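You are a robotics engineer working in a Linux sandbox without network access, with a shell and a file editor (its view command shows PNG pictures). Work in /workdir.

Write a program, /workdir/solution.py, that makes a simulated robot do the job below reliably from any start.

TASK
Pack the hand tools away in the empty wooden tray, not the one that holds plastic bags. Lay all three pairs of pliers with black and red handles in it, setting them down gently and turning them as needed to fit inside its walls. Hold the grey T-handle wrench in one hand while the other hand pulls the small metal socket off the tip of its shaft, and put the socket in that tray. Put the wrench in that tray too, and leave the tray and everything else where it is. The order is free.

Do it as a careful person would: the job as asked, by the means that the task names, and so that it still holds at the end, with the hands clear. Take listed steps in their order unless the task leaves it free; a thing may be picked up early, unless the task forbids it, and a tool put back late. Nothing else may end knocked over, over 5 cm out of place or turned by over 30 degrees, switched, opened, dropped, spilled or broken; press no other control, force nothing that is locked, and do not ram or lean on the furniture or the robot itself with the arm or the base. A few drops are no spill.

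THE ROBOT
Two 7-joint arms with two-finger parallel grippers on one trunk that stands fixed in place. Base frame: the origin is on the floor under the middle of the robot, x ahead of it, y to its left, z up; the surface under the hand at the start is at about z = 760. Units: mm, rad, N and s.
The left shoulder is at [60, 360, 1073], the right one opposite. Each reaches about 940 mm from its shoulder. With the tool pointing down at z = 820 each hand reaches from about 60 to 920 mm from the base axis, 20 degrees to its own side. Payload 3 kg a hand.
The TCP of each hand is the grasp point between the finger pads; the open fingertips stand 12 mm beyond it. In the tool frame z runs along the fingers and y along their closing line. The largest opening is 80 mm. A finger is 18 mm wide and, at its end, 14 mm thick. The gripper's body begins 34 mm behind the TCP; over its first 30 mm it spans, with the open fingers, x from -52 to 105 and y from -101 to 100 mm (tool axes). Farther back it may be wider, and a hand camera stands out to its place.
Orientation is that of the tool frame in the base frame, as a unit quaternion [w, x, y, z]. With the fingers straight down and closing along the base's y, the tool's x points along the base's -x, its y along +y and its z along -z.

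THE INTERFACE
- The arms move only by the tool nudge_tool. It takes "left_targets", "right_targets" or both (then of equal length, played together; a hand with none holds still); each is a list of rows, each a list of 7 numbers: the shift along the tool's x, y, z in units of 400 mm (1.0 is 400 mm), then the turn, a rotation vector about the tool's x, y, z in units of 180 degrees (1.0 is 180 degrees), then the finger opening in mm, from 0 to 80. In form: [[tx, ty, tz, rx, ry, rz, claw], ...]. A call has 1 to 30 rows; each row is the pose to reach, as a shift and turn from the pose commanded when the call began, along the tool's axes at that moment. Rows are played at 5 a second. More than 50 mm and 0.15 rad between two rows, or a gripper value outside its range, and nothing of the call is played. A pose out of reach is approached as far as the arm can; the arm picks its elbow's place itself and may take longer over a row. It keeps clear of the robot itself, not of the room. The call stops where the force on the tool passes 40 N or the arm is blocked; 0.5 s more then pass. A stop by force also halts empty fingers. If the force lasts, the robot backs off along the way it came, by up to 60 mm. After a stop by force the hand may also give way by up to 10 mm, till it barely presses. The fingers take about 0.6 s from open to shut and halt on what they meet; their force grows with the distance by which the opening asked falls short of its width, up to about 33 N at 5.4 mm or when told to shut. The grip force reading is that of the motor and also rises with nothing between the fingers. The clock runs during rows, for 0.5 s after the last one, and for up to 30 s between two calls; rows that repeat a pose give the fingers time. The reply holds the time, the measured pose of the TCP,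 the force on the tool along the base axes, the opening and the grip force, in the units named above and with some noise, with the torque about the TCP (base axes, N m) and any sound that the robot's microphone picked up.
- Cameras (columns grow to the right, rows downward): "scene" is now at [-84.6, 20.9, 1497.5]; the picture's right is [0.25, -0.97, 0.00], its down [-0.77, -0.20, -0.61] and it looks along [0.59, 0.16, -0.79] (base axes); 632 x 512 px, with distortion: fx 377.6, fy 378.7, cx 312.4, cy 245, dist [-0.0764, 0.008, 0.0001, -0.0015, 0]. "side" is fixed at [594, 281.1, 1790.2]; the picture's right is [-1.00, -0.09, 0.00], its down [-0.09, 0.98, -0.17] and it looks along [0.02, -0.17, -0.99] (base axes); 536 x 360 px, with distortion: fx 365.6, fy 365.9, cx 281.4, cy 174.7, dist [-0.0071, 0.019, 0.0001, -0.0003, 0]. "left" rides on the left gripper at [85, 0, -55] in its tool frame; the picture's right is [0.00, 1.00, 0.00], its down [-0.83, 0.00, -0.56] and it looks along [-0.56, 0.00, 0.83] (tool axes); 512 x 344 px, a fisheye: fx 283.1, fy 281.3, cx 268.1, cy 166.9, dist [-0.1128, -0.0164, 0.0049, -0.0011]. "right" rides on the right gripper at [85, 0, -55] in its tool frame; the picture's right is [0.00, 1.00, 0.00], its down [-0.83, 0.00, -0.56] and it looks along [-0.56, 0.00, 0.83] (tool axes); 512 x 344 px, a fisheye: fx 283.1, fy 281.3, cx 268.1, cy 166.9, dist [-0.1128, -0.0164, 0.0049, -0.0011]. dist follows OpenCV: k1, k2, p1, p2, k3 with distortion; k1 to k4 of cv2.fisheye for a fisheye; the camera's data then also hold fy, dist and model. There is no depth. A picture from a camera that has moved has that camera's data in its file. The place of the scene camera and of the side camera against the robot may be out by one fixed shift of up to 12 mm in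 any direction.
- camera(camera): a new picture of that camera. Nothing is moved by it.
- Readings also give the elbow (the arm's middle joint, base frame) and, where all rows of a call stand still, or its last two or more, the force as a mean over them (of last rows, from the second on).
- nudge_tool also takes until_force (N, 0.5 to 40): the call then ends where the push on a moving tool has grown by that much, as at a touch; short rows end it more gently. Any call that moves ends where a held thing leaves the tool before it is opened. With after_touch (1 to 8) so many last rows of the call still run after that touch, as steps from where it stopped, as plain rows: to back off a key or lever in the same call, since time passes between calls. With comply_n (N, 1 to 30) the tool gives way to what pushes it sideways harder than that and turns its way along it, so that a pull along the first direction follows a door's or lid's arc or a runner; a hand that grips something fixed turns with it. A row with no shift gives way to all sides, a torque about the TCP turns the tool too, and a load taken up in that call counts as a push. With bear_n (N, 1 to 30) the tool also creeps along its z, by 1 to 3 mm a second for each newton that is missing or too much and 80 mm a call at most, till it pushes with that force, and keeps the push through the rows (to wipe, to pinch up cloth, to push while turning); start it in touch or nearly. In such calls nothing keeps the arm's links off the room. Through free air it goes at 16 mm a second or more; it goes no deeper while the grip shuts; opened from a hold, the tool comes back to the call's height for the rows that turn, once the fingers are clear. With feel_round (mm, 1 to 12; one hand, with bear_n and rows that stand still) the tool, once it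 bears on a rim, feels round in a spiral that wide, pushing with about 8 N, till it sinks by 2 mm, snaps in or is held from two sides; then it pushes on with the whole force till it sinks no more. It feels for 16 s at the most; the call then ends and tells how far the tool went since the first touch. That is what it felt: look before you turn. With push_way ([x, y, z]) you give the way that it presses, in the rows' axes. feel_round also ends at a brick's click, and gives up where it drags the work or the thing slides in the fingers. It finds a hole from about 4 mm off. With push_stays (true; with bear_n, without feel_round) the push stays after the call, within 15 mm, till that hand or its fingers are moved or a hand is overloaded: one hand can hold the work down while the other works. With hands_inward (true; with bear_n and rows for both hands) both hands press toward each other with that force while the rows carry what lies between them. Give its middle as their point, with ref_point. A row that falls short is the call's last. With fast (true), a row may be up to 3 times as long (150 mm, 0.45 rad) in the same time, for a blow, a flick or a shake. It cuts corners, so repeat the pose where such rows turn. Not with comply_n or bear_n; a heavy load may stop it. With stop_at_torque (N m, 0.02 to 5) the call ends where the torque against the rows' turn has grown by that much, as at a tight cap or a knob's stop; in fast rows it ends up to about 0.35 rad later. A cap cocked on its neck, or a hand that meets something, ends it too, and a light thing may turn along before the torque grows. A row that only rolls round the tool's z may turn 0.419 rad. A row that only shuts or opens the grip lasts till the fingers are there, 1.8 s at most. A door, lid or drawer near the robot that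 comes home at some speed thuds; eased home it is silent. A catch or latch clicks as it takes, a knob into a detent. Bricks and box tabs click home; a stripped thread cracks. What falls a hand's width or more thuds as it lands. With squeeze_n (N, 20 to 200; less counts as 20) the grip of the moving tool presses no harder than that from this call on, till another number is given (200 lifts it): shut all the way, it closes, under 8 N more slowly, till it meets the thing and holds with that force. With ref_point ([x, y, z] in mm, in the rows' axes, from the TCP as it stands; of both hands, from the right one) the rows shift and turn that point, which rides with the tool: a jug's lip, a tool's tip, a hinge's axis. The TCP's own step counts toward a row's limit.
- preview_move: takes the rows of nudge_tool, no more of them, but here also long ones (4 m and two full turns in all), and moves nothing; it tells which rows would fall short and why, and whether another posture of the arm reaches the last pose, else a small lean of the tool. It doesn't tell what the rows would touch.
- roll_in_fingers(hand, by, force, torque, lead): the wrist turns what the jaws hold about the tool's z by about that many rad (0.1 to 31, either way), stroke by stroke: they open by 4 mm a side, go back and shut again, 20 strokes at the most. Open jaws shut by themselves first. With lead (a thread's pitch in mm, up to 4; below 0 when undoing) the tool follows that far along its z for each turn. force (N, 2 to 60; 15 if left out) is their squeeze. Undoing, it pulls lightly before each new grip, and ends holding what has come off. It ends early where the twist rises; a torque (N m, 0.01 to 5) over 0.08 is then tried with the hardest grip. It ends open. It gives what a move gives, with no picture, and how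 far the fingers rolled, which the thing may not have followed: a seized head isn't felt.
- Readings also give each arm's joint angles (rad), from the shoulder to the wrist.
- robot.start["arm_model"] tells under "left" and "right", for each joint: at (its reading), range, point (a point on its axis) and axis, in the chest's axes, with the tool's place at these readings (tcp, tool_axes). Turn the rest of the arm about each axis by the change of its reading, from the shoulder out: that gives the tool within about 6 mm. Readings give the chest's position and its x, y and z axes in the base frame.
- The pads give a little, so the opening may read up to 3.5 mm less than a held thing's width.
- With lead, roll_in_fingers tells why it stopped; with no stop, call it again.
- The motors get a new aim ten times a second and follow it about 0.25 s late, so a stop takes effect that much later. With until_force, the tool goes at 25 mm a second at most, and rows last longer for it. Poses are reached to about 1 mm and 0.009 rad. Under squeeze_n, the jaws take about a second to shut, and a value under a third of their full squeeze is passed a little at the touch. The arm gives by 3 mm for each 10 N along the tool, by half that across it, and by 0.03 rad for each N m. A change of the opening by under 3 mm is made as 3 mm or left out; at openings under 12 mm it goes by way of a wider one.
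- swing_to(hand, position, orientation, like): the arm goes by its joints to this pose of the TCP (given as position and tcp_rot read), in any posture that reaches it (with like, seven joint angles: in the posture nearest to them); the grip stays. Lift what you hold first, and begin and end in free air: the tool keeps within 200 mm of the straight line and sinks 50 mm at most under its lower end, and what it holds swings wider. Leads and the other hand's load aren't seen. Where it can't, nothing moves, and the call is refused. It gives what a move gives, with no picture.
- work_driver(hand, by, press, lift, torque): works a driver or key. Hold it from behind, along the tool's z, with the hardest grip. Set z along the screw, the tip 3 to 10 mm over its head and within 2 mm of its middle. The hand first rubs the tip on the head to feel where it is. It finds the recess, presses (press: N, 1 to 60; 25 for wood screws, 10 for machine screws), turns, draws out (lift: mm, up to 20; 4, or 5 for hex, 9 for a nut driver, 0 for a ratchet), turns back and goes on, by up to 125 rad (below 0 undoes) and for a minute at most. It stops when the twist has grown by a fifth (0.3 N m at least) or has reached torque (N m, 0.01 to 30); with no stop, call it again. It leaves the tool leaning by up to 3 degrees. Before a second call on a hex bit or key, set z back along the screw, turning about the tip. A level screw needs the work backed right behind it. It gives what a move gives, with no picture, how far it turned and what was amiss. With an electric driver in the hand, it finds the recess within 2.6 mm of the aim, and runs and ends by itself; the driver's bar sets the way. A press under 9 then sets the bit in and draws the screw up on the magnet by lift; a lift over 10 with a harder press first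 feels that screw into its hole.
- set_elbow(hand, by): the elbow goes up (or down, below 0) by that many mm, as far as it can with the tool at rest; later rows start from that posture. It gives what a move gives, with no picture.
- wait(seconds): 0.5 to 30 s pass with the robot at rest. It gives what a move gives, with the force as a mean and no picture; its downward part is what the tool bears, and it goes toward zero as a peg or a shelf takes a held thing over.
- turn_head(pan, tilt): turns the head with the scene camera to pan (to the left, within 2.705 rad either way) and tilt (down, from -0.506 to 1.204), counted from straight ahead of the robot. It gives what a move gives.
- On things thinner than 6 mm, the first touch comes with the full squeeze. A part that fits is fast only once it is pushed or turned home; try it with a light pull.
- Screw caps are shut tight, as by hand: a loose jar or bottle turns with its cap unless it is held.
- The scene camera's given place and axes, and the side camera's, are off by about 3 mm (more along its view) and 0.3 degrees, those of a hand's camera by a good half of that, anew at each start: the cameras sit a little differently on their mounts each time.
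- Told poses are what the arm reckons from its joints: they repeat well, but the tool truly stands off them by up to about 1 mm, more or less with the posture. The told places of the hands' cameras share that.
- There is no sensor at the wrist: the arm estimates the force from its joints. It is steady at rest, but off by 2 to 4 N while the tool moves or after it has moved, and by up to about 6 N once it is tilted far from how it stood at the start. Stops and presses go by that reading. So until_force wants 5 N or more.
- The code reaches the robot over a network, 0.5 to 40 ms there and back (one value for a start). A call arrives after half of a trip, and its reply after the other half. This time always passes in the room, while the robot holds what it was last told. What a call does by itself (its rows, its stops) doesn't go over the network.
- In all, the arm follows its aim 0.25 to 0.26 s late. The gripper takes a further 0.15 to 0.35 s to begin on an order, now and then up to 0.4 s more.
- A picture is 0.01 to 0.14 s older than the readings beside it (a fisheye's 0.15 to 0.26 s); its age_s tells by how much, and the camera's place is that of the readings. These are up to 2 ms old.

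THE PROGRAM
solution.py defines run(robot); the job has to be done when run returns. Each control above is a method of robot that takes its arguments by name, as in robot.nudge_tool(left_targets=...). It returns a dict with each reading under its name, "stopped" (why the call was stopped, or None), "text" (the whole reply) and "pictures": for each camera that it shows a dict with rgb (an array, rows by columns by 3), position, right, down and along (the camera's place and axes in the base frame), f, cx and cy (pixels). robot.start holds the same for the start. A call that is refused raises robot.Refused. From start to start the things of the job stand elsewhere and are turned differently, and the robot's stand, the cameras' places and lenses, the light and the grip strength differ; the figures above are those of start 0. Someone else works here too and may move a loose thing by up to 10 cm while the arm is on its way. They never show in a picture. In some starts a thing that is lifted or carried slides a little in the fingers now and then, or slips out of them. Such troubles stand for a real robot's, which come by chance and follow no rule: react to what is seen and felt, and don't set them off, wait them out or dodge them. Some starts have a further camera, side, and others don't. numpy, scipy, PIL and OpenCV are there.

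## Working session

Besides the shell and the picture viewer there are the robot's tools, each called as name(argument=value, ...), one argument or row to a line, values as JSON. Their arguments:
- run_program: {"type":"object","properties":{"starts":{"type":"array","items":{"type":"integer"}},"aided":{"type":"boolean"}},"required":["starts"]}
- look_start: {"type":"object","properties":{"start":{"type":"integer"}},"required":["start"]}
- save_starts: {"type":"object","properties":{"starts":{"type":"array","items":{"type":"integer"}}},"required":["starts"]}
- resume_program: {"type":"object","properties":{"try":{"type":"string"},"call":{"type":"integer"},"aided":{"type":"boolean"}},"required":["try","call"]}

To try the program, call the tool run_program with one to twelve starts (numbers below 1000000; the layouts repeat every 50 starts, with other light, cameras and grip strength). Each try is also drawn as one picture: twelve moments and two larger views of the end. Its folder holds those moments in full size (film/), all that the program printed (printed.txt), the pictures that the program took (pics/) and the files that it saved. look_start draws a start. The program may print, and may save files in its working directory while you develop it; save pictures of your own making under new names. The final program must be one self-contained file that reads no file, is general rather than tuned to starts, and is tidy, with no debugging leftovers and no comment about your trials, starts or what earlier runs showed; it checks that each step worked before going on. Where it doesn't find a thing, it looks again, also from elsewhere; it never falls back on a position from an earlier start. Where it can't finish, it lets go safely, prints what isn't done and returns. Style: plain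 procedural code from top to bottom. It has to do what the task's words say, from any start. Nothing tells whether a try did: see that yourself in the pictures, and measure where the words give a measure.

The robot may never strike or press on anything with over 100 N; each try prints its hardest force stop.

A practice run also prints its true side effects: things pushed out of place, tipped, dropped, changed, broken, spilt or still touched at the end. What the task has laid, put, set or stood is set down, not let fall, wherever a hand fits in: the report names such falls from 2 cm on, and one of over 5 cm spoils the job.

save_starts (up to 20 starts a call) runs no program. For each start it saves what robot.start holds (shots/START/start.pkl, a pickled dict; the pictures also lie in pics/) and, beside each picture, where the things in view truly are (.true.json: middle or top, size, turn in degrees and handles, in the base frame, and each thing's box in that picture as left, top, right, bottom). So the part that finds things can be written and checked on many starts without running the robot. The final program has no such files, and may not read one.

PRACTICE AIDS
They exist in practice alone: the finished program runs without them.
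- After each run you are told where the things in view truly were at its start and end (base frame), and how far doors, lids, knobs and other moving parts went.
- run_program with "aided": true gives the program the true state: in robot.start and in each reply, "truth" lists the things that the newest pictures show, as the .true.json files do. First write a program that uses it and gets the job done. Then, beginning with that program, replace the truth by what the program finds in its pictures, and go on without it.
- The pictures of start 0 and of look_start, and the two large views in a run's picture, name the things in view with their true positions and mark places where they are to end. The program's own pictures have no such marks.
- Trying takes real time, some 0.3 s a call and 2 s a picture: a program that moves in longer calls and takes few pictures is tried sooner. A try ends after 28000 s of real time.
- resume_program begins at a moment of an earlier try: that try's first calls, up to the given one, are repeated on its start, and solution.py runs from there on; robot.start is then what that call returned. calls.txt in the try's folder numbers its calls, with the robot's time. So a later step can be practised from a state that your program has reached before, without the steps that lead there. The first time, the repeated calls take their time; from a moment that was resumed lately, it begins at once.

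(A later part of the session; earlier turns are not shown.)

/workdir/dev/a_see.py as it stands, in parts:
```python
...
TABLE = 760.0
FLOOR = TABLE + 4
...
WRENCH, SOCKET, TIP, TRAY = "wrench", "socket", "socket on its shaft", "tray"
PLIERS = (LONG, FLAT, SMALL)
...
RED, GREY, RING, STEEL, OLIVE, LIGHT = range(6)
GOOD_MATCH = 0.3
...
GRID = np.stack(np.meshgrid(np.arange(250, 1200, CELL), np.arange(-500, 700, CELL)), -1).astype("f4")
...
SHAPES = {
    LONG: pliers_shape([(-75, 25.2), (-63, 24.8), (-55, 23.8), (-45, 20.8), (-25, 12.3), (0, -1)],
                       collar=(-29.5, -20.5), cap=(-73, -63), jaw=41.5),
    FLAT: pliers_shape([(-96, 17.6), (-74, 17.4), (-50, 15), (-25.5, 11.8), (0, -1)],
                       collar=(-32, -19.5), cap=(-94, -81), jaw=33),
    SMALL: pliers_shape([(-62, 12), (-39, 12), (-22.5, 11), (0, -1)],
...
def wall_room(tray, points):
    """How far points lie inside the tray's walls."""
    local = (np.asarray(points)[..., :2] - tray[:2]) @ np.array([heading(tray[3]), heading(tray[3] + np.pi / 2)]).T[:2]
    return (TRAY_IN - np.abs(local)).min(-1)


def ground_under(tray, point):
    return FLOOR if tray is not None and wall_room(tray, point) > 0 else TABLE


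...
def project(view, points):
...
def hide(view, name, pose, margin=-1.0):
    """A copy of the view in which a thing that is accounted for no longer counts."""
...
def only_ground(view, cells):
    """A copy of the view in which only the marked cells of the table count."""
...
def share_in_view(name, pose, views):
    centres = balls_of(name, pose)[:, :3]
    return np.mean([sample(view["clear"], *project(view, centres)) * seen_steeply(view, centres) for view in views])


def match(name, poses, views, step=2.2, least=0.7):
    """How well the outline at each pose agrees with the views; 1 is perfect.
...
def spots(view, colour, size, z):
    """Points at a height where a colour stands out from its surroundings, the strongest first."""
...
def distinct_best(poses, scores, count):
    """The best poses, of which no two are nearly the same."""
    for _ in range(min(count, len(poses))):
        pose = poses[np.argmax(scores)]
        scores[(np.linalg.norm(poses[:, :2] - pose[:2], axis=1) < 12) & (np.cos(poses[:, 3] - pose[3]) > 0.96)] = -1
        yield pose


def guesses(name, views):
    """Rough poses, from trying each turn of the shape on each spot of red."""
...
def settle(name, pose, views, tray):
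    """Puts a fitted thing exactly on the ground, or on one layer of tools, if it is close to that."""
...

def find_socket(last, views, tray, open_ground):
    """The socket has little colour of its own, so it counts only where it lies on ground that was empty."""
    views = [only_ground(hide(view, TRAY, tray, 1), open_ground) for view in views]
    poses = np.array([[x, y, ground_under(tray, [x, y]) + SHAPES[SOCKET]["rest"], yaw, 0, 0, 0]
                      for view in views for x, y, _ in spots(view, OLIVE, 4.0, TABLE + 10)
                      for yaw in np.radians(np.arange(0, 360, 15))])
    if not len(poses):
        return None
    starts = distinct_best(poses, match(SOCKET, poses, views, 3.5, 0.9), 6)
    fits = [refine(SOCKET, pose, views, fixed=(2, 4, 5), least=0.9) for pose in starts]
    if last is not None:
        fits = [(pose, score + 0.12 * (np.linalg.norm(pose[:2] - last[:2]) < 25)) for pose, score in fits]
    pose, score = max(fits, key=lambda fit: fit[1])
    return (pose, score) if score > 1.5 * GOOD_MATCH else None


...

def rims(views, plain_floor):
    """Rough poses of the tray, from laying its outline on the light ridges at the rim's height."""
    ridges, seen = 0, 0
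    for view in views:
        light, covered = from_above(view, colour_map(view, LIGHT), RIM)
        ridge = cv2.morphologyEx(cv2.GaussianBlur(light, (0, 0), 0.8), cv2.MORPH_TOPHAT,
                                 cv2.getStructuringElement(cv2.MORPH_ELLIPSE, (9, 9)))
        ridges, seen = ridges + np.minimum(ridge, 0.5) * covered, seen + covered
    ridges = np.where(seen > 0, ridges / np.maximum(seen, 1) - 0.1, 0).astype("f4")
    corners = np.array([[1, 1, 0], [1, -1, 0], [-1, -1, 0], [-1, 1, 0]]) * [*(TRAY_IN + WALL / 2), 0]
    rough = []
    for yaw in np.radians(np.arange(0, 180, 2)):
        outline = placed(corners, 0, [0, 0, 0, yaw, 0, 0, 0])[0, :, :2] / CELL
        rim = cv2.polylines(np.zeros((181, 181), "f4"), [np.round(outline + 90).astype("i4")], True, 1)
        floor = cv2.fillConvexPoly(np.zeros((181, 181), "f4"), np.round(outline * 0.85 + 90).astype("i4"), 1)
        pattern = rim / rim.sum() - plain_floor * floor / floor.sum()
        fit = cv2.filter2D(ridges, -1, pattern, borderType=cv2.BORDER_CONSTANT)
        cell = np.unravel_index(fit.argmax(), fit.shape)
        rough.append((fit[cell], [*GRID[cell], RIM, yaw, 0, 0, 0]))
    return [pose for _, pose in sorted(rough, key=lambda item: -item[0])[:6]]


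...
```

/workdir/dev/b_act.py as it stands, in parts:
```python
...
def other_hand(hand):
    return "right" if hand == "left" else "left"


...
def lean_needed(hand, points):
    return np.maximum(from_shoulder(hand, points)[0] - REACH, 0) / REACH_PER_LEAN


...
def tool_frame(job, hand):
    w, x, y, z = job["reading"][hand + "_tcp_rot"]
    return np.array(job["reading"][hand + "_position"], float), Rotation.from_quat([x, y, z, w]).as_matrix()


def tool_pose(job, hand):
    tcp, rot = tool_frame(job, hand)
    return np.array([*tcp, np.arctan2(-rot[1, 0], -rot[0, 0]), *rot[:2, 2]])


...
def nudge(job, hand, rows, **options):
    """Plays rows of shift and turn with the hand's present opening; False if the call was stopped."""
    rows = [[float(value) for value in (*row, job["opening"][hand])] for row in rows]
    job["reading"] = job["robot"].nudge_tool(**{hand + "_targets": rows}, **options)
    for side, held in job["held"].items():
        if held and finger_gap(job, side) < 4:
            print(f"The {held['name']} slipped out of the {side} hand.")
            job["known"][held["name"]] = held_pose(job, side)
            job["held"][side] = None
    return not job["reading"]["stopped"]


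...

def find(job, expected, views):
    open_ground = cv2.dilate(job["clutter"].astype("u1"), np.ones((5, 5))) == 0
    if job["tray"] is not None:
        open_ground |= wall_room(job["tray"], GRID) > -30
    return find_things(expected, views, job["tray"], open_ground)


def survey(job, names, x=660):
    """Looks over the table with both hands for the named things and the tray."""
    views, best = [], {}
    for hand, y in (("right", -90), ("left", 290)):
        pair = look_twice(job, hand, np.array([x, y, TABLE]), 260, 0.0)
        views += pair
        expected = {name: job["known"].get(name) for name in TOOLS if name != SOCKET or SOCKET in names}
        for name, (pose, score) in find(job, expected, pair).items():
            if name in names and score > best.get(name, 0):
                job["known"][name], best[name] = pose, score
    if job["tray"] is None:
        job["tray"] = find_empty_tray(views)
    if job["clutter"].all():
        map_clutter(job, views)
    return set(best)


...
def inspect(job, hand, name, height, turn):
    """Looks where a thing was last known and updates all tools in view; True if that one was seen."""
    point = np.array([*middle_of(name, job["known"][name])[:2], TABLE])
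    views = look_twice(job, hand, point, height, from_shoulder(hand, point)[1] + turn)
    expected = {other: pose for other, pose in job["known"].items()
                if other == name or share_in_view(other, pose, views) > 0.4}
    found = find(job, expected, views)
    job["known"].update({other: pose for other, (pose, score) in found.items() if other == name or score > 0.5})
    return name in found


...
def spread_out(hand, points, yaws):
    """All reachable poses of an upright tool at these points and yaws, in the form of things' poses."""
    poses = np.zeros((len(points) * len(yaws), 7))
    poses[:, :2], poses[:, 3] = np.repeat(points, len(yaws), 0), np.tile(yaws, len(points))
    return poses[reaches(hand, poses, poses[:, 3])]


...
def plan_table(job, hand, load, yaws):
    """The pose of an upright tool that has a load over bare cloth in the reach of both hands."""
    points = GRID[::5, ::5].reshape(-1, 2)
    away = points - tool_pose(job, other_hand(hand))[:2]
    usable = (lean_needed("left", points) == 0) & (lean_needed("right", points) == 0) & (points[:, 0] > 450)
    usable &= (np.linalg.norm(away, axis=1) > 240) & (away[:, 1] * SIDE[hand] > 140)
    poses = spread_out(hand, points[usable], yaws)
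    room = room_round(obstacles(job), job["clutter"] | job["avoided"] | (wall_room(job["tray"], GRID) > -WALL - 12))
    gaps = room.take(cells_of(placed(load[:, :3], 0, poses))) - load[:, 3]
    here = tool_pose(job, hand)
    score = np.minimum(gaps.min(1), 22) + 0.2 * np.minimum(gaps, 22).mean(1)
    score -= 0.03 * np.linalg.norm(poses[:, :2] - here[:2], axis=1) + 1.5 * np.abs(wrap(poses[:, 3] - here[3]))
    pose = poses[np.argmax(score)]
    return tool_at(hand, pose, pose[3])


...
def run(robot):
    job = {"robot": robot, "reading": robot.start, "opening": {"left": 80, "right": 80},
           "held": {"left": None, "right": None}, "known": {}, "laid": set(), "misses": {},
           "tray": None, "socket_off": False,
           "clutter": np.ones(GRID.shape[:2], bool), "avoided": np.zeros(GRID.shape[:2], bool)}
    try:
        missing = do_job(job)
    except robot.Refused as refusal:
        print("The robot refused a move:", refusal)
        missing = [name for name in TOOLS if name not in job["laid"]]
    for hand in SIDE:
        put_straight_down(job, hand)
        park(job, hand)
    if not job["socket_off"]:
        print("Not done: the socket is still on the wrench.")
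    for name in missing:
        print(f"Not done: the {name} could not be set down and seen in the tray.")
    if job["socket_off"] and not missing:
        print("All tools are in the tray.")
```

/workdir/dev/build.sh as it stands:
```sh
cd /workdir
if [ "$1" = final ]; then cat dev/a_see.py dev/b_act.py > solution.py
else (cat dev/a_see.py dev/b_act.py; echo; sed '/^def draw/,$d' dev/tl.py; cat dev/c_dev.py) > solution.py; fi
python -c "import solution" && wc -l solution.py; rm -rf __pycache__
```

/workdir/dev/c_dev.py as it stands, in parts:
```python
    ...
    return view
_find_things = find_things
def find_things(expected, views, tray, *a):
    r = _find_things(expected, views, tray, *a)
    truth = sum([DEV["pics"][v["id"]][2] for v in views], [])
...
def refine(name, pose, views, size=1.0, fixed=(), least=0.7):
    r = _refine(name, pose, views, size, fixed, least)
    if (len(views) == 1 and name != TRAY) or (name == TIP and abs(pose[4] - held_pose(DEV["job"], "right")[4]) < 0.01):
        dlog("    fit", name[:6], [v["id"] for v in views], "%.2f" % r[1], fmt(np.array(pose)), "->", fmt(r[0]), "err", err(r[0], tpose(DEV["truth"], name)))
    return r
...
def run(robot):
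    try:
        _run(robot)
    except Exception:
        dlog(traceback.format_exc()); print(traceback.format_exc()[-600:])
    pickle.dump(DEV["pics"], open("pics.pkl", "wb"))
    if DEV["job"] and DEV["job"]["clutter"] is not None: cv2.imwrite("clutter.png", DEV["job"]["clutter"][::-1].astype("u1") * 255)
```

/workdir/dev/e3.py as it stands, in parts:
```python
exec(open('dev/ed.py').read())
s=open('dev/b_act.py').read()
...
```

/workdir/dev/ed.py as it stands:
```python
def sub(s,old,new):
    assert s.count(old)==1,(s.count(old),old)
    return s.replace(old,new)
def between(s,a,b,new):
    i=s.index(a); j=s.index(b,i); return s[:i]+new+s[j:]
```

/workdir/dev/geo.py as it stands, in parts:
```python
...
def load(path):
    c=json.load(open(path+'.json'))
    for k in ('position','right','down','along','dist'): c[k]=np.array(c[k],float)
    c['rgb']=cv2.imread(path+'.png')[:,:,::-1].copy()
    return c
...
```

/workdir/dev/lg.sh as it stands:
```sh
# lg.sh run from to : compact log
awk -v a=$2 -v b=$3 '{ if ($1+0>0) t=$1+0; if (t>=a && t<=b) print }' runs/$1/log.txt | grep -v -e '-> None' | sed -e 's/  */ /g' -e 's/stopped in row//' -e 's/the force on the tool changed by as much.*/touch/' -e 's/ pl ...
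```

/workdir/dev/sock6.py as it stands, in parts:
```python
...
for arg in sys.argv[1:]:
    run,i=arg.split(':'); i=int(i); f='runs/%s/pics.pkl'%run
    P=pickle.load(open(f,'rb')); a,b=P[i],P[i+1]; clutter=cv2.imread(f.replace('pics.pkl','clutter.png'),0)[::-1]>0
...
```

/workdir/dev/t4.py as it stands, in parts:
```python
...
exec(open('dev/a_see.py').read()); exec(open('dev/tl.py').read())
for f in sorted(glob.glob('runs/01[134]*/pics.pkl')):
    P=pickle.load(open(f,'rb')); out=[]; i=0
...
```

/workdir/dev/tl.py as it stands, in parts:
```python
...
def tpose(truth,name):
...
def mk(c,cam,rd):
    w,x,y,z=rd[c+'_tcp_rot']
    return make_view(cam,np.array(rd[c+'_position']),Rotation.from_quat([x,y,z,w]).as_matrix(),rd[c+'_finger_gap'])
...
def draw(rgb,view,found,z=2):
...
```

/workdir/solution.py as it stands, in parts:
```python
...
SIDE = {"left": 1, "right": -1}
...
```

View /workdir/dev/v.png

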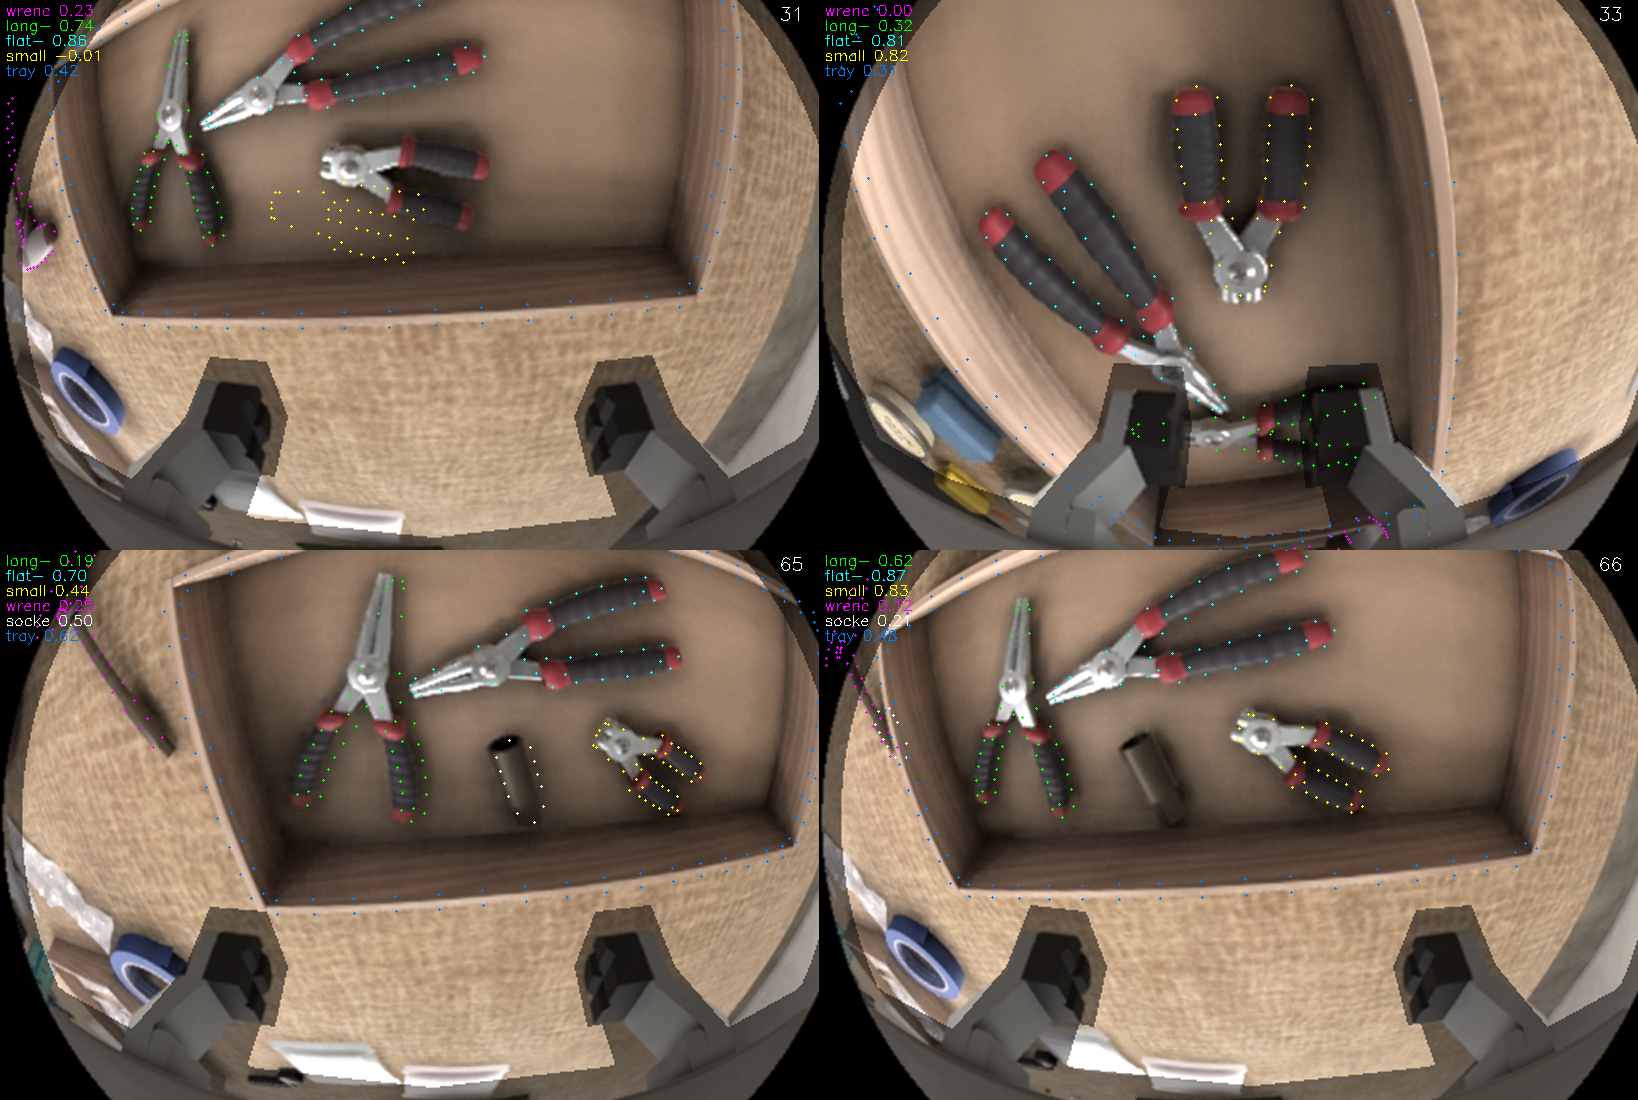

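```bash
cd /workdir; cat > dev/e4.py <<'E'
exec(open('dev/ed.py').read())
a=open('dev/a_see.py').read()
a=between(a,'def find_socket','def rims','''def find_socket(last, trust, views, tray, open_ground):
    """The socket has little colour of its own, so it counts only where it lies on ground that was empty.

    A fit close to the last known pose gains 'trust'. Returns the pose and score, or None.
    """
    views = [only_ground(hide(view, TRAY, tray, 1), open_ground) for view in views]
    points = [point for view in views for point in spots(view, OLIVE, 4.0, TABLE + 10)]
    poses = np.array([[x, y, 0, yaw, 0, 0, 0] for x, y, _ in points for yaw in np.radians(np.arange(0, 360, 15))])
    if not len(poses):
        return None
    poses[:, 2] = np.where(wall_room(tray, poses) > 0, FLOOR, TABLE) + SHAPES[SOCKET]["rest"]
    starts = list(distinct_best(poses, match(SOCKET, poses, views, 3.5, 0.9), 6))
    if last is not None:
        starts.append([*last[:2], ground_under(tray, last) + SHAPES[SOCKET]["rest"], last[3], 0, 0, 0])
    fits = [refine(SOCKET, pose, views, fixed=(2, 4, 5), least=0.9) for pose in starts]
    if last is not None:
        fits = [(pose, score + trust * (np.linalg.norm(pose[:2] - last[:2]) < 25)) for pose, score in fits]
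    pose, score = max(fits, key=lambda fit: fit[1])
    return (pose, score) if score > 1.5 * GOOD_MATCH else None


def find_things(expected, views, tray):
    """Fits things one by one, the plainest first, so that none is counted twice.

    'expected' gives each name its last known pose, or None. Returns the pose and score of those seen.
    """
    fits, found = {}, {}
    for name, last in expected.items():
        starts = guesses(name, views) + ([] if last is None else [last])
        fits[name] = [refine(name, pose, views) for pose in starts]
    while any(fits.values()):
        name, pose, score = max(((n, *fit) for n in fits for fit in fits[n]), key=lambda item: item[2])
        del fits[name]
        if score < GOOD_MATCH:
            break
        found[name] = settle(name, pose, views, tray), score
        views = [hide(view, name, pose) for view in views]
        for other in fits:
            fits[other] = [refine(other, p, views, 0.6) if abs(match(other, p, views)[0] - s) > 0.02 else (p, s)
                           for p, s in fits[other]]
    return found


''')
open('dev/a_see.py','w').write(a)
s=open('dev/b_act.py').read()
s=between(s,'def find(job','def survey','''def find(job, expected, views):
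    """The poses and scores of the expected things that are seen; the socket is sought with the others hidden."""
    found = find_things({name: pose for name, pose in expected.items() if name != SOCKET}, views, job["tray"])
    if SOCKET not in expected:
        return found
    for name in (*PLIERS, WRENCH):
        if name in found:
            views = [hide(view, name, found[name][0], 1.5) for view in views]
        elif name in job["known"]:
            views = [hide(view, name, job["known"][name], 6) for view in views]
    open_ground = cv2.dilate(job["clutter"].astype("u1"), np.ones((5, 5))) == 0
    open_ground |= wall_room(job["tray"], GRID) > -30
    socket = find_socket(expected[SOCKET], 0.25 if SOCKET in job["laid"] else 0.1, views, job["tray"], open_ground)
    return {**found, SOCKET: socket} if socket else found


''')
open('dev/b_act.py','w').write(s)
c=open('dev/c_dev.py').read()
c=sub(c,'''_find_things = find_things
def find_things(expected, views, tray, *a):
    r = _find_things(expected, views, tray, *a)''','''_find = find
def find(job, expected, views):
    r = _find(job, expected, views)''')
open('dev/c_dev.py','w').write(c)
E
python dev/e4.py; sh dev/build.sh
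cat > dev/t5.py <<'E'
import sys,pickle,glob
exec(open('dev/a_see.py').read()); exec(open('dev/b_act.py').read()); exec(open('dev/tl.py').read())
# per pair after the pull: true raw score / best false raw score / best raw score on an empty place in the tray
for f in sorted(glob.glob(sys.argv[1]+'/pics.pkl')):
    P=pickle.load(open(f,'rb')); out=[]; i=0
    clutter=cv2.imread(f.replace('pics.pkl','clutter.png'),0)[::-1]>0
    while i<len(P)-1 and len(out)<4:
        a,b=P[i],P[i+1]; i+=1
        if not (a[0]==b[0] and SOCKET in a[4] and not a[6] and abs(a[3][a[0]+'_position'][2]-b[3][a[0]+'_position'][2])<3 and b[3]['time_s']-a[3]['time_s']<2.6): continue
        i+=1; V=[mk(x[0],x[1],x[3]) for x in (a,b)]; known=a[4]; t=a[5]; p=tpose(a[2]+b[2],SOCKET)
        if share_in_view(SOCKET,known[SOCKET],V)<.4 or p is None: continue
        r=find_things({n:q for n,q in known.items() if n!=SOCKET and share_in_view(n,q,V)>.4},V,t)
        for n in (*PLIERS,WRENCH):
            if n in r: V=[hide(v,n,r[n][0],1.5) for v in V]
            elif n in known: V=[hide(v,n,known[n],6) for v in V]
        og=(wall_room(t,GRID)>-30)|~(cv2.dilate(clutter.astype('u1'),np.ones((5,5)))>0)
        G=GOOD_MATCH; GOOD_MATCH=-1
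        k=find_socket(known[SOCKET],5,V,t,og); W=[hide(v,SOCKET,p,5) for v in V]; z=find_socket(None,0,W,t,og); GOOD_MATCH=G
        out.append('%d:%d(%.0f)/%s'%(i-2,(k[1]-5)*100,np.linalg.norm(k[0][:2]-p[:2]),'-' if z is None else '%d%s'%(z[1]*100,'i' if wall_room(t,z[0])>0 else 'o')))
    print(f[5:16],*out,flush=True)
E
(python dev/t5.py 'runs/01[13]_*' > dev/o1.txt &  python dev/t5.py 'runs/01[478]_*' > dev/o2.txt; wait); cat dev/o1.txt dev/o2.txt
```

```text
1300 solution.py
011_start11 53:84(3)/22o 55:55(1)/25i 60:72(2)/36i 62:59(1)/31i
011_start19 171:6(236)/23o 173:4(239)/23o
011_start20 47:75(0)/17i 49:10(3)/22o 54:68(3)/16o 56:53(1)/23i
011_start22 53:91(3)/20o 55:13(4)/28o 69:97(2)/25i 71:82(4)/22o
011_start4/ 35:81(3)/15o 42:55(3)/32i 44:60(4)/17i 46:54(1)/21i
011_start5/ 35:83(5)/28i 42:71(5)/16i 44:60(6)/39i 46:68(6)/23i
011_start6/ 35:73(1)/26i 42:56(2)/32i 44:59(3)/28i 46:69(3)/28i
011_start8/ 35:68(2)/23i 42:60(2)/20o 44:45(6)/22o 46:60(4)/26i
013_start10 37:85(1)/41o 39:52(7)/36o 44:78(2)/51i 46:63(4)/34i
013_start12 42:81(1)/24i 49:83(4)/19i 51:79(2)/36i 53:81(2)/41i
013_start13 35:81(1)/19i 37:33(7)/20o 42:66(2)/40i 44:75(5)/27i
013_start19 47:78(2)/19i 57:80(3)/20i 59:35(6)/28o 61:51(5)/19o
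013_start3/ 35:73(5)/25o 42:73(4)/26i 44:58(5)/26i 46:52(11)/33i
013_start40 35:86(1)/26o 37:24(6)/27o 42:65(2)/16i 44:65(2)/17o
013_start41 47:78(1)/27i 49:72(6)/31o 54:77(3)/35i 56:58(5)/23i
013_start9/ 47:81(2)/23i 54:69(2)/27o 56:74(3)/21i 58:70(4)/26o
014_start14 67:79(1)/34i 72:70(2)/19i 78:76(6)/29o 83:72(2)/34i
014_start17 56:79(4)/24o 61:84(1)/12o 67:45(0)/14i 72:49(5)/19i
014_start18 46:68(5)/17o 49:64(4)/18o 52:61(5)/19o 57:68(5)/20i
014_start21 81:73(6)/22o 86:75(3)/23i 88:57(6)/21o 93:56(2)/18i
017_start17 68:75(1)/14o 75:72(1)/26i 77:58(1)/36i 79:68(0)/51i
017_start21 50:68(2)/26i 57:57(8)/23i 59:55(4)/33i 61:52(5)/34i
017_start23 35:75(2)/16i 42:57(2)/61i 44:14(204)/17o 46:36(216)/36i
017_start24 38:78(5)/12i 45:72(1)/38i 47:67(5)/26i 49:74(6)/36i
017_start25 39:74(6)/17i 41:31(4)/32o 46:54(2)/30i 48:53(3)/26o
017_start26 35:65(3)/15i 42:52(1)/29i 44:51(2)/21i 46:50(2)/20i
017_start27 35:86(0)/12i 37:33(5)/23o 42:72(1)/49i 44:66(0)/17i
017_start28 35:84(1)/25i 42:87(1)/27i 44:81(1)/27i 46:84(2)/21i
018_start29 52:74(5)/23i 54:71(4)/32i 56:58(1)/22o 58:61(2)/29i
018_start30 65:56(2)/30i 67:11(188)/15i 69:52(2)/16i 71:58(4)/31i
018_start31 52:88(1)/20o 54:78(1)/30o 56:68(0)/20i 58:63(6)/23o
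018_start32 52:83(6)/26o 54:79(7)/25o 56:71(7)/27o 58:62(6)/29o
```

```bash
cd /workdir; sh dev/lg.sh 017_start23 200 300 | grep -e find -e socket | cut -c1-140; cat > dev/t6.py <<'E'
import sys,pickle,glob
exec(open('dev/a_see.py').read()); exec(open('dev/b_act.py').read()); exec(open('dev/tl.py').read())
ims=[]
for run,i in (('017_start23',42),('017_start27',42),('013_start10',44),('017_start17',79)):
    f='runs/%s/pics.pkl'%run; P=pickle.load(open(f,'rb')); a,b=P[i],P[i+1]
    clutter=cv2.imread(f.replace('pics.pkl','clutter.png'),0)[::-1]>0
    V=[mk(x[0],x[1],x[3]) for x in (a,b)]; known=a[4]; t=a[5]; p=tpose(a[2]+b[2],SOCKET)
    r=find_things({n:q for n,q in known.items() if n!=SOCKET and share_in_view(n,q,V)>.4},V,t)
    for n in (*PLIERS,WRENCH):
        if n in r: V=[hide(v,n,r[n][0],1.5) for v in V]
        elif n in known: V=[hide(v,n,known[n],6) for v in V]
    og=(wall_room(t,GRID)>-30)|~(cv2.dilate(clutter.astype('u1'),np.ones((5,5)))>0)
    W=[hide(v,SOCKET,p,5) for v in V]; GOOD_MATCH=.1; z=find_socket(None,0,W,t,og); GOOD_MATCH=.3
    print(run,z,wall_room(t,z[0]))
    v=only_ground(hide(V[0],TRAY,t,1),og); im=draw(a[1]['rgb'],v,{SOCKET:z[0]},1.5); u,w=project(v,z[0][:3]); cv2.circle(im,(int(u*1.5),int(w*1.5)),60,(0,255,0),1); ims.append(im)
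cv2.imwrite('dev/v.png',np.vstack([np.hstack(ims[:2]),np.hstack(ims[2:])])[:,:,::-1])
E
python dev/t6.py
```

```text
 209.3 plan_tray socket -> [818 216 0.0|310 0 -0] cpu 0.9
 223.0 > pack socket
 226.3 find [35, 36] missing [] 
 socket 0.88 [820 213 772.3|309 0 0 0] err [0.6 -1.8 0.3] y-1 p0 r0 o0
 230.7 find [37, 38] missing [] 
 263.5 find [42, 43] missing [] 
 socket 0.60 [809 419 772.3|252 0 0 0] err [-9.8 204.0 0.3] y-58 p0 r0 o0
 273.0 find [46, 47] missing [] 
 socket 0.60 [819 216 772.3|308 0 0 0] err [0.1 0.9 0.3] y-2 p0 r0 o0
017_start23 (array([808.76251712, 418.84171866, 772.3       ,   4.41296054,
         0.        ,   0.        ,   0.        ]), 0.6137833595275879) 54.320030067728766
017_start27 (array([748.53884564, 339.54129269, 772.3       ,   1.74607796,
         0.        ,   0.        ,   0.        ]), 0.4915565252304077) 52.96051207725293
013_start10 (array([685.56450457, 136.39074009, 772.3       ,   3.25736733,
         0.        ,   0.        ,   0.        ]), 0.3555627167224884) 74.18017638850716
017_start17 (array([687.17465732, 405.35029318, 772.3       ,   2.81011826,
         0.        ,   0.        ,   0.        ]), 0.43886956572532654) 54.82041562969728
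```

View /workdir/dev/v.png

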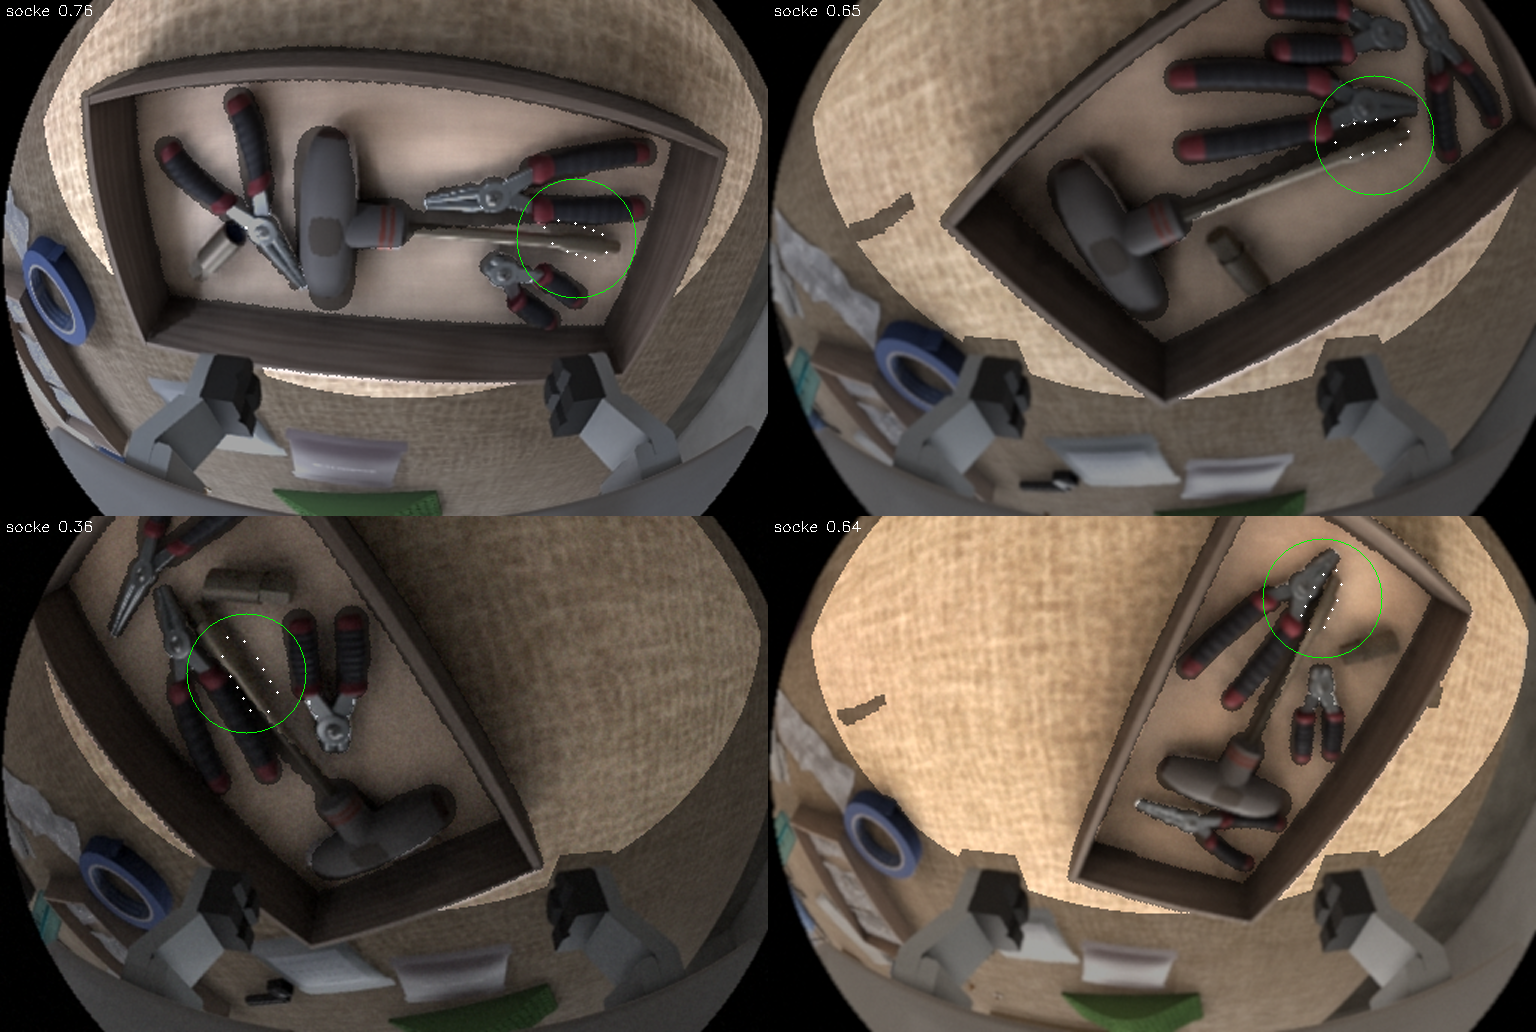

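```bash
cd /workdir; cat > dev/e5.py <<'E'
exec(open('dev/ed.py').read())
s=open('dev/b_act.py').read()
s=sub(s,'''    for name in (*PLIERS, WRENCH):
        if name in found:
            views = [hide(view, name, found[name][0], 1.5) for view in views]
        elif name in job["known"]:
            views = [hide(view, name, job["known"][name], 6) for view in views]
''','''    for name in (*PLIERS, WRENCH):
        if name in found:
            views = [hide(view, name, found[name][0], 5 if name == WRENCH else 1.5) for view in views]
        elif name in job["known"]:
            views = [hide(view, name, job["known"][name], 7) for view in views]
''')
s=sub(s,'''                if other == name or share_in_view(other, pose, views) > 0.4}''','''                if other == name or (other != SOCKET and share_in_view(other, pose, views) > 0.4)}''')
open('dev/b_act.py','w').write(s)
E
python dev/e5.py; sh dev/build.sh; sed -i 's/r\[n\]\[0\],1.5)/r[n][0],5 if n==WRENCH else 1.5)/; s/known\[n\],6)/known[n],7)/' dev/t5.py
(python dev/t5.py 'runs/01[13]_*' > dev/o1.txt &  python dev/t5.py 'runs/01[478]_*' > dev/o2.txt; wait); cat dev/o1.txt dev/o2.txt | sed 's/_start/_/'
```

```text
1300 solution.py
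011_11 53:84(3)/19o 55:58(4)/25i 60:65(3)/22i 62:51(1)/26i
011_19 171:6(236)/23o 173:4(239)/23o
011_20 47:75(0)/17i 49:10(2)/19o 54:59(2)/16o 56:44(1)/25i
011_22 53:91(3)/20o 55:13(4)/27o 69:97(2)/14i 71:82(4)/22o
011_4/ 35:81(3)/15o 42:56(4)/13i 44:50(4)/15i 46:57(3)/26i
011_5/ 35:83(5)/28i 42:71(5)/16i 44:60(6)/20i 46:68(6)/14i
011_6/ 35:73(1)/28i 42:51(1)/21i 44:51(3)/23i 46:57(6)/23i
011_8/ 35:68(2)/23i 42:54(3)/20o 44:45(6)/22o 46:60(4)/26i
013_10 37:85(1)/41o 39:48(6)/36o 44:78(2)/35i 46:63(4)/33i
013_12 42:81(1)/24i 49:82(3)/18i 51:79(2)/38i 53:81(2)/22i
013_13 35:81(1)/19i 37:33(7)/15o 42:66(2)/34i 44:75(5)/30i
013_19 47:78(2)/19i 57:70(3)/22i 59:36(4)/28o 61:49(4)/19o
013_3/ 35:73(5)/25o 42:69(4)/27i 44:57(6)/26i 46:52(12)/22i
013_40 35:86(1)/26o 37:24(6)/24o 42:65(2)/15i 44:65(2)/17o
013_41 47:78(1)/28i 49:72(6)/33o 54:77(3)/36i 56:58(5)/23i
013_9/ 47:81(2)/23i 54:69(2)/27o 56:74(3)/21i 58:70(4)/26o
014_14 67:79(1)/34i 72:70(2)/19i 78:76(6)/25i 83:72(2)/29i
014_17 56:79(4)/24o 61:84(1)/12o 67:38(6)/12i 72:50(5)/14i
014_18 46:68(5)/17o 49:64(4)/18o 52:61(5)/19o 57:68(5)/20i
014_21 81:71(6)/22o 86:75(3)/23i 88:57(6)/21o 93:50(3)/24i
017_17 68:75(1)/14o 75:72(1)/15i 77:58(1)/32i 79:68(0)/17i
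017_21 50:68(2)/26i 57:57(8)/22i 59:55(4)/28i 61:52(5)/20o
017_23 35:75(2)/16i 42:57(2)/52i 44:6(200)/17o 46:33(204)/34i
017_24 38:78(5)/12i 45:69(2)/14i 47:64(5)/26i 49:70(6)/36i
017_25 39:74(6)/17i 41:33(6)/23o 46:42(15)/26i 48:48(8)/26o
017_26 35:65(3)/15i 42:43(7)/18i 44:41(1)/18o 46:37(6)/19o
017_27 35:86(0)/12i 37:33(5)/22o 42:72(1)/32i 44:66(0)/15i
017_28 35:84(1)/25i 42:87(1)/27i 44:81(1)/27i 46:84(2)/22i
018_29 52:74(5)/23i 54:71(4)/32i 56:58(1)/22o 58:61(2)/29i
018_30 65:56(2)/30i 67:11(188)/15i 69:52(2)/16i 71:58(4)/31i
018_31 52:88(1)/20o 54:78(1)/30o 56:68(0)/20i 58:63(6)/23o
018_32 52:83(6)/23i 54:79(7)/19i 56:71(7)/15i 58:62(6)/17i
```

```bash
cd /workdir; cat > dev/e6.py <<'E'
exec(open('dev/ed.py').read())
s=open('dev/b_act.py').read()
s=sub(s,'''    """Plays rows of shift and turn with the hand's present opening; False if the call was stopped."""
    rows = [[float(value) for value in (*row, job["opening"][hand])] for row in rows]
    job["reading"] = job["robot"].nudge_tool(**{hand + "_targets": rows}, **options)
''','''    """Plays rows of shift and turn with the hand's present opening; False if the call was refused or stopped."""
    rows = [[float(value) for value in (*row, job["opening"][hand])] for row in rows]
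    try:
        job["reading"] = job["robot"].nudge_tool(**{hand + "_targets": rows}, **options)
    except job["robot"].Refused as refusal:
        print(f"A move of the {hand} hand was refused: {refusal}")
        return False
''')
s=sub(s,'''    away = points - tool_pose(job, other_hand(hand))[:2]
    usable = (lean_needed("left", points) == 0) & (lean_needed("right", points) == 0) & (points[:, 0] > 450)
    usable &= (np.linalg.norm(away, axis=1) > 240) & (away[:, 1] * SIDE[hand] > 140)
    poses = spread_out(hand, points[usable], yaws)
''','''    usable = (lean_needed("left", points) == 0) & (lean_needed("right", points) == 0) & (points[:, 0] > 450)
    poses = spread_out(hand, points[usable], yaws)
    away = poses[:, :2] - tool_pose(job, other_hand(hand))[:2]
    crowding = np.maximum(240 - np.linalg.norm(away, axis=1), 0) + np.maximum(140 - away[:, 1] * SIDE[hand], 0)
''')
s=sub(s,'''    score = np.minimum(gaps.min(1), 22) + 0.2 * np.minimum(gaps, 22).mean(1)
''','''    score = np.minimum(gaps.min(1), 22) + 0.2 * np.minimum(gaps, 22).mean(1) - 10 * crowding
''')
s=sub(s,'''    except robot.Refused as refusal:
        print("The robot refused a move:", refusal)
''','''    except Exception as error:  # Whatever went wrong, the hands must still let go safely.
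        print(f"The job was broken off: {error!r}")
''')
open('dev/b_act.py','w').write(s)
E
python dev/e6.py; sh dev/build.sh final; python -m pyflakes solution.py 2>&1 | head; awk 'length>120' solution.py; python - <<'E'
import re
s=open('/workdir/solution.py').read()
for n in re.findall(r'^def (\w+)',s,re.M)+re.findall(r'^([A-Z_]+) =',s,re.M):
    if len(re.findall(r'\b'+n+r'\b',s))<2: print('unused',n)
E
sed -n '/^# -* handling/,$p' solution.py
```

```text
1199 solution.py
python3.13: No module named pyflakes
unused run
# ---------------------------------------------------------------- handling

def grasp(job, hand, name, pose, grip):
    """Checks from just above that the thing is still there and shuts the fingers on it; True if they hold it."""
    tool = grip_tool(hand, pose, grip)
    opening = min(opening_for(name, pose, tool), 80)
    if not travel(job, hand, at_height(tool, tool[2] + 60), opening):
        return False
    seen, score = refine(name, pose, [look(job, hand)], 0.7, fixed=(2, 4, 5), least=0.4)
    if score < GOOD_MATCH or np.linalg.norm(seen[:2] - pose[:2]) > 8:
        return False
    tool = grip_tool(hand, seen, grip)
    if not move(job, hand, at_height(tool, tool[2] + 56), 10) or feel_down(job, hand, tool) > 5:
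        return False
    set_fingers(job, hand, 0)
    if not 6 < finger_gap(job, hand) < opening - 7:
        set_fingers(job, hand, opening)
        return False
    name = SOCKET if name == TIP else name
    job["known"].pop(name, None)
    job["laid"].discard(name)
    job["held"][hand] = {"name": name, "opening": min(finger_gap(job, hand) + 13, 80),
                         "stand": SHAPES[name]["rest"] + grip[3]}
    note_held(job, hand, seen)
    return True


def release(job, hand):
    held = job["held"][hand]
    job["known"][held["name"]] = held_pose(job, hand)
    job["held"][hand] = None
    set_fingers(job, hand, held["opening"])
    go_up(job, hand)


def set_down(job, hand, tool, ground, highest=np.inf):
    """Lowers the held thing till it touches and lets go, unless it is stopped too high; True if it let go."""
    left_over = feel_down(job, hand, at_height(tool, ground + job["held"][hand]["stand"] - 3))
    if job["held"][hand] is None or left_over > highest:
        return False
    release(job, hand)
    return True


def put_straight_down(job, hand):
    tool = tool_pose(job, hand)
    if job["held"][hand]:
        set_down(job, hand, tool, ground_under(job["tray"], tool))


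def lift(job, hand):
    """Raises what a hand has grasped; puts it back if it is not seen to hang as meant. True if it is held."""
    go_up(job, hand)
    if job["held"][hand] and not check_in_hand(job, hand, look(job, hand)):
        put_straight_down(job, hand)
    return job["held"][hand] is not None


def lay_on_table(job, hand, degrees=range(0, 360, 15)):
    """Lays what a hand holds on bare cloth, with the hand at one of these yaws."""
    for highest in (14, 14, np.inf):
        if job["held"][hand]:
            tool = plan_table(job, hand, load_of(job, job["held"][hand]["name"]), np.radians(degrees))
            travel(job, hand, at_height(tool, CARRY))
        if job["held"][hand] and not set_down(job, hand, tool_pose(job, hand), TABLE, highest):
            avoid_place(job, tool)


def lay_in_tray(job):
    """Lays what the left hand holds in the tray, or on the table if that cannot be done now."""
    name, tray_measured = job["held"]["left"]["name"], False
    for _ in range(6):
        tool = plan_tray(job, name) if job["held"]["left"] else None
        if tool is None:
            break
        if not (travel(job, "left", at_height(tool, CARRY)) and job["held"]["left"]):
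            continue
        view = look(job, "left")
        check_in_hand(job, "left", view)
        if not (tray_measured or tray_still_there(job, [hide(view, name, held_pose(job, "left"), 3)])):
            tray_measured = locate_tray(job)
        elif wall_margin(job["tray"], load_of(job, name), [*tool[:4], 0, 0, 0])[0] > 1:
            if set_down(job, "left", tool, FLOOR, 22):
                job["laid"].add(name)
                return
    lay_on_table(job, "left")


def slide_clear(job, hand, name):
    """Slides a thing that is hard to grip toward open ground, with the shut fingers pressed on it."""
    pose, way, others = job["known"][name], way_out(job, hand, name), obstacles(job, name)
    balls = balls_of(name, pose)
    too_far = np.maximum(lean_needed(hand, balls) - MAX_LEAN, 0)
    ball = balls[np.argmin(np.linalg.norm(balls[:, :3] - pose[:3], axis=1) + 1000 * too_far)]
    point = ball[:3] + 4 * way + [0, 0, ball[3] + 7]
    turns = np.radians([0, 15, -15, 30, -30, 45, -45, 60, -60, 75, -75, 90])
    tool = max((tool_at(hand, point, wrist_middle(hand, point) + turn) for turn in turns),
               key=lambda tool: min(finger_room(tool, 0, others), 8))
    if travel(job, hand, at_height(tool, tool[2] + 50), 0) and feel_down(job, hand, tool) < 12:
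        move(job, hand, tool_pose(job, hand) + [*35 * way, 0, 0, 0], 3, bear_n=7)
    go_up(job, hand)


def fetch(job, hand, name):
    """Picks up a thing that was just located; True if the hand holds it.

    Where only the other hand has a good grip, that one moves the thing into reach instead.
    Where neither has one, or grips keep failing, the thing is slid clear for the next try.
    """
    misses = job["misses"].get(name, 0)
    job["misses"][name] = misses + 1
    variety = 1.5 * np.clip(misses - 1, 0, 3)
    score, grip = best_grip(job, hand, name, variety)
    other_score, other_grip = best_grip(job, other_hand(hand), name, variety)
    more_lean = lean_needed(hand, job["known"][name]) - lean_needed(other_hand(hand), job["known"][name])
    taker = hand
    if score < other_score - 6 or (more_lean > (0.02 if misses > 1 else 0.09) and (other_grip or not grip)):
        taker, score, grip = other_hand(hand), other_score, other_grip
    park(job, other_hand(taker))
    if score < -15 or (misses % 2 == 0 and (score < 0 or misses >= 4)):
        slide_clear(job, taker, name)
        return False
    if not (grasp(job, taker, name, job["known"][name], grip) and lift(job, taker)):
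        return False
    job["misses"][name] = 0
    if taker != hand:
        lay_on_table(job, taker)
    return taker == hand


def pack(job, name):
    """Works on a loose thing till it has been set down in the tray and is seen lying there."""
    for _ in range(TRIES):
        if not locate(job, "left", name) or (name in job["laid"] and in_tray(job, name)):
            return
        if fetch(job, "left", name):
            lay_in_tray(job)


def socket_on_shaft(wrench, views):
    """The socket's pose on a wrench that is held up, or None."""
    seats = [socket_seat(wrench + [0, 0, 0, 0, pitch, 0, 0]) for pitch in (0, -0.07, -0.14, 0.07)]
    fits = [refine(TIP, seat, views, 1.3) for seat in seats]
    fits = [(pose, score - 0.02 * abs(np.linalg.norm(pose[:3] - wrench[:3]) + SOCKET_SEAT)) for pose, score in fits]
    pose, score = max(fits, key=lambda fit: fit[1])
    return pose if score + match(SOCKET, pose, views)[0] > 2 * GOOD_MATCH else None


def draw_socket(job):
    """Pulls the socket off the wrench that the right hand holds up; later tries grip it behind its shoulder."""
    for height, along in ((100, -4), (85, -4), (115, 17), (100, 17)):
        if job["held"]["right"] is None:
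            break
        wrench = held_pose(job, "right")
        views = look_twice(job, "left", socket_seat(wrench)[:3] - 15 * heading(wrench[3]), height, wrench[3])
        if job["held"]["right"] is None or np.linalg.norm(views[0]["eye"] - views[1]["eye"]) < 25:
            break
        pose = socket_on_shaft(wrench, views)
        if pose is None and SOCKET in job["known"]:
            job["socket_off"] = True
            return
        if pose is None or not grasp(job, "left", TIP, pose, (along, 0, 0, 3)):
            continue
        way = pose[:3] - wrench[:3]
        way = np.array([*way / np.linalg.norm(way), 0, 0, 0])
        start = tool_pose(job, "left")
        for _ in range(3):
            if all(job["held"].values()) and move(job, "left", start + 42 * way, 3) and all(job["held"].values()):
                job["socket_off"] = True
                move(job, "left", at_height(start + 100 * way, CARRY), 15)
                return
        if all(job["held"].values()):
            release(job, "left")
    put_straight_down(job, "left")


def pull_socket(job):
    """Holds the wrench in the right hand, pulls the socket with the left and lays the wrench down."""
    for _ in range(TRIES):
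        if job["socket_off"] or not locate(job, "right", WRENCH):
            return
        if not fetch(job, "right", WRENCH):
            continue
        turn = job["held"]["right"]["pose"][3]
        camera_over_shaft = np.cos(turn) > 0
        if camera_over_shaft:
            lay_on_table(job, "right", range(-45, 30, 15))
            continue
        shaft_to_the_left = np.radians([-97, -90, -83, -76]) - turn
        tool = plan_table(job, "right", load_of(job, WRENCH), shaft_to_the_left)
        if travel(job, "right", at_height(tool, CARRY)):
            draw_socket(job)
        if not job["socket_off"]:
            avoid_place(job, tool)
        park(job, "left")
        lay_on_table(job, "right")


def do_job(job):
    """Does the whole job; gives the names of the things that are not seen in the tray at the end."""
    loose = list(PLIERS) + [WRENCH]
    for x in (660, 820, 480):
        if job["tray"] is None or any(name not in job["known"] for name in loose):
            survey(job, [name for name in loose if name not in job["known"]], x)
    if job["tray"] is None or not locate_tray(job):
        print("The empty tray was not found.")
        return TOOLS
    waiting = list(PLIERS)
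    while waiting:
        waiting.sort(key=lambda name: ease_of_taking(job, name))
        pack(job, waiting.pop())
    pull_socket(job)
    if job["held"]["left"]:
        park(job, "right")
        lay_in_tray(job)
    if job["socket_off"]:
        pack(job, SOCKET)
    pack(job, WRENCH)
    missing = not_in_tray(job)
    for name in missing:
        if name != SOCKET or job["socket_off"]:
            pack(job, name)
    return not_in_tray(job) if missing else missing


def ease_of_taking(job, name):
    if name not in job["known"]:
        return -np.inf
    return max(best_grip(job, hand, name)[0] for hand in SIDE) + job["known"][name][2]


def not_in_tray(job):
    """Looks at the tray and gives the names of the things that are not both set down and seen lying in it."""
    locate_tray(job)
    point = np.array([*job["tray"][:2], TABLE])
    views = look_twice(job, "left", point, 200, from_shoulder("left", point)[1])
    found = find(job, {name: job["known"].get(name) for name in TOOLS}, views)
    job["known"].update({name: pose for name, (pose, _) in found.items()})
    return [name for name in TOOLS if not (name in found and name in job["laid"] and in_tray(job, name))]


def run(robot):
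    job = {"robot": robot, "reading": robot.start, "opening": {"left": 80, "right": 80},
           "held": {"left": None, "right": None}, "known": {}, "laid": set(), "misses": {},
           "tray": None, "socket_off": False,
           "clutter": np.ones(GRID.shape[:2], bool), "avoided": np.zeros(GRID.shape[:2], bool)}
    try:
        missing = do_job(job)
    except Exception as error:  # Whatever went wrong, the hands must still let go safely.
        print(f"The job was broken off: {error!r}")
        missing = [name for name in TOOLS if name not in job["laid"]]
    for hand in SIDE:
        put_straight_down(job, hand)
        park(job, hand)
    if not job["socket_off"]:
        print("Not done: the socket is still on the wrench.")
    for name in missing:
        print(f"Not done: the {name} could not be set down and seen in the tray.")
    if job["socket_off"] and not missing:
        print("All tools are in the tray.")
```

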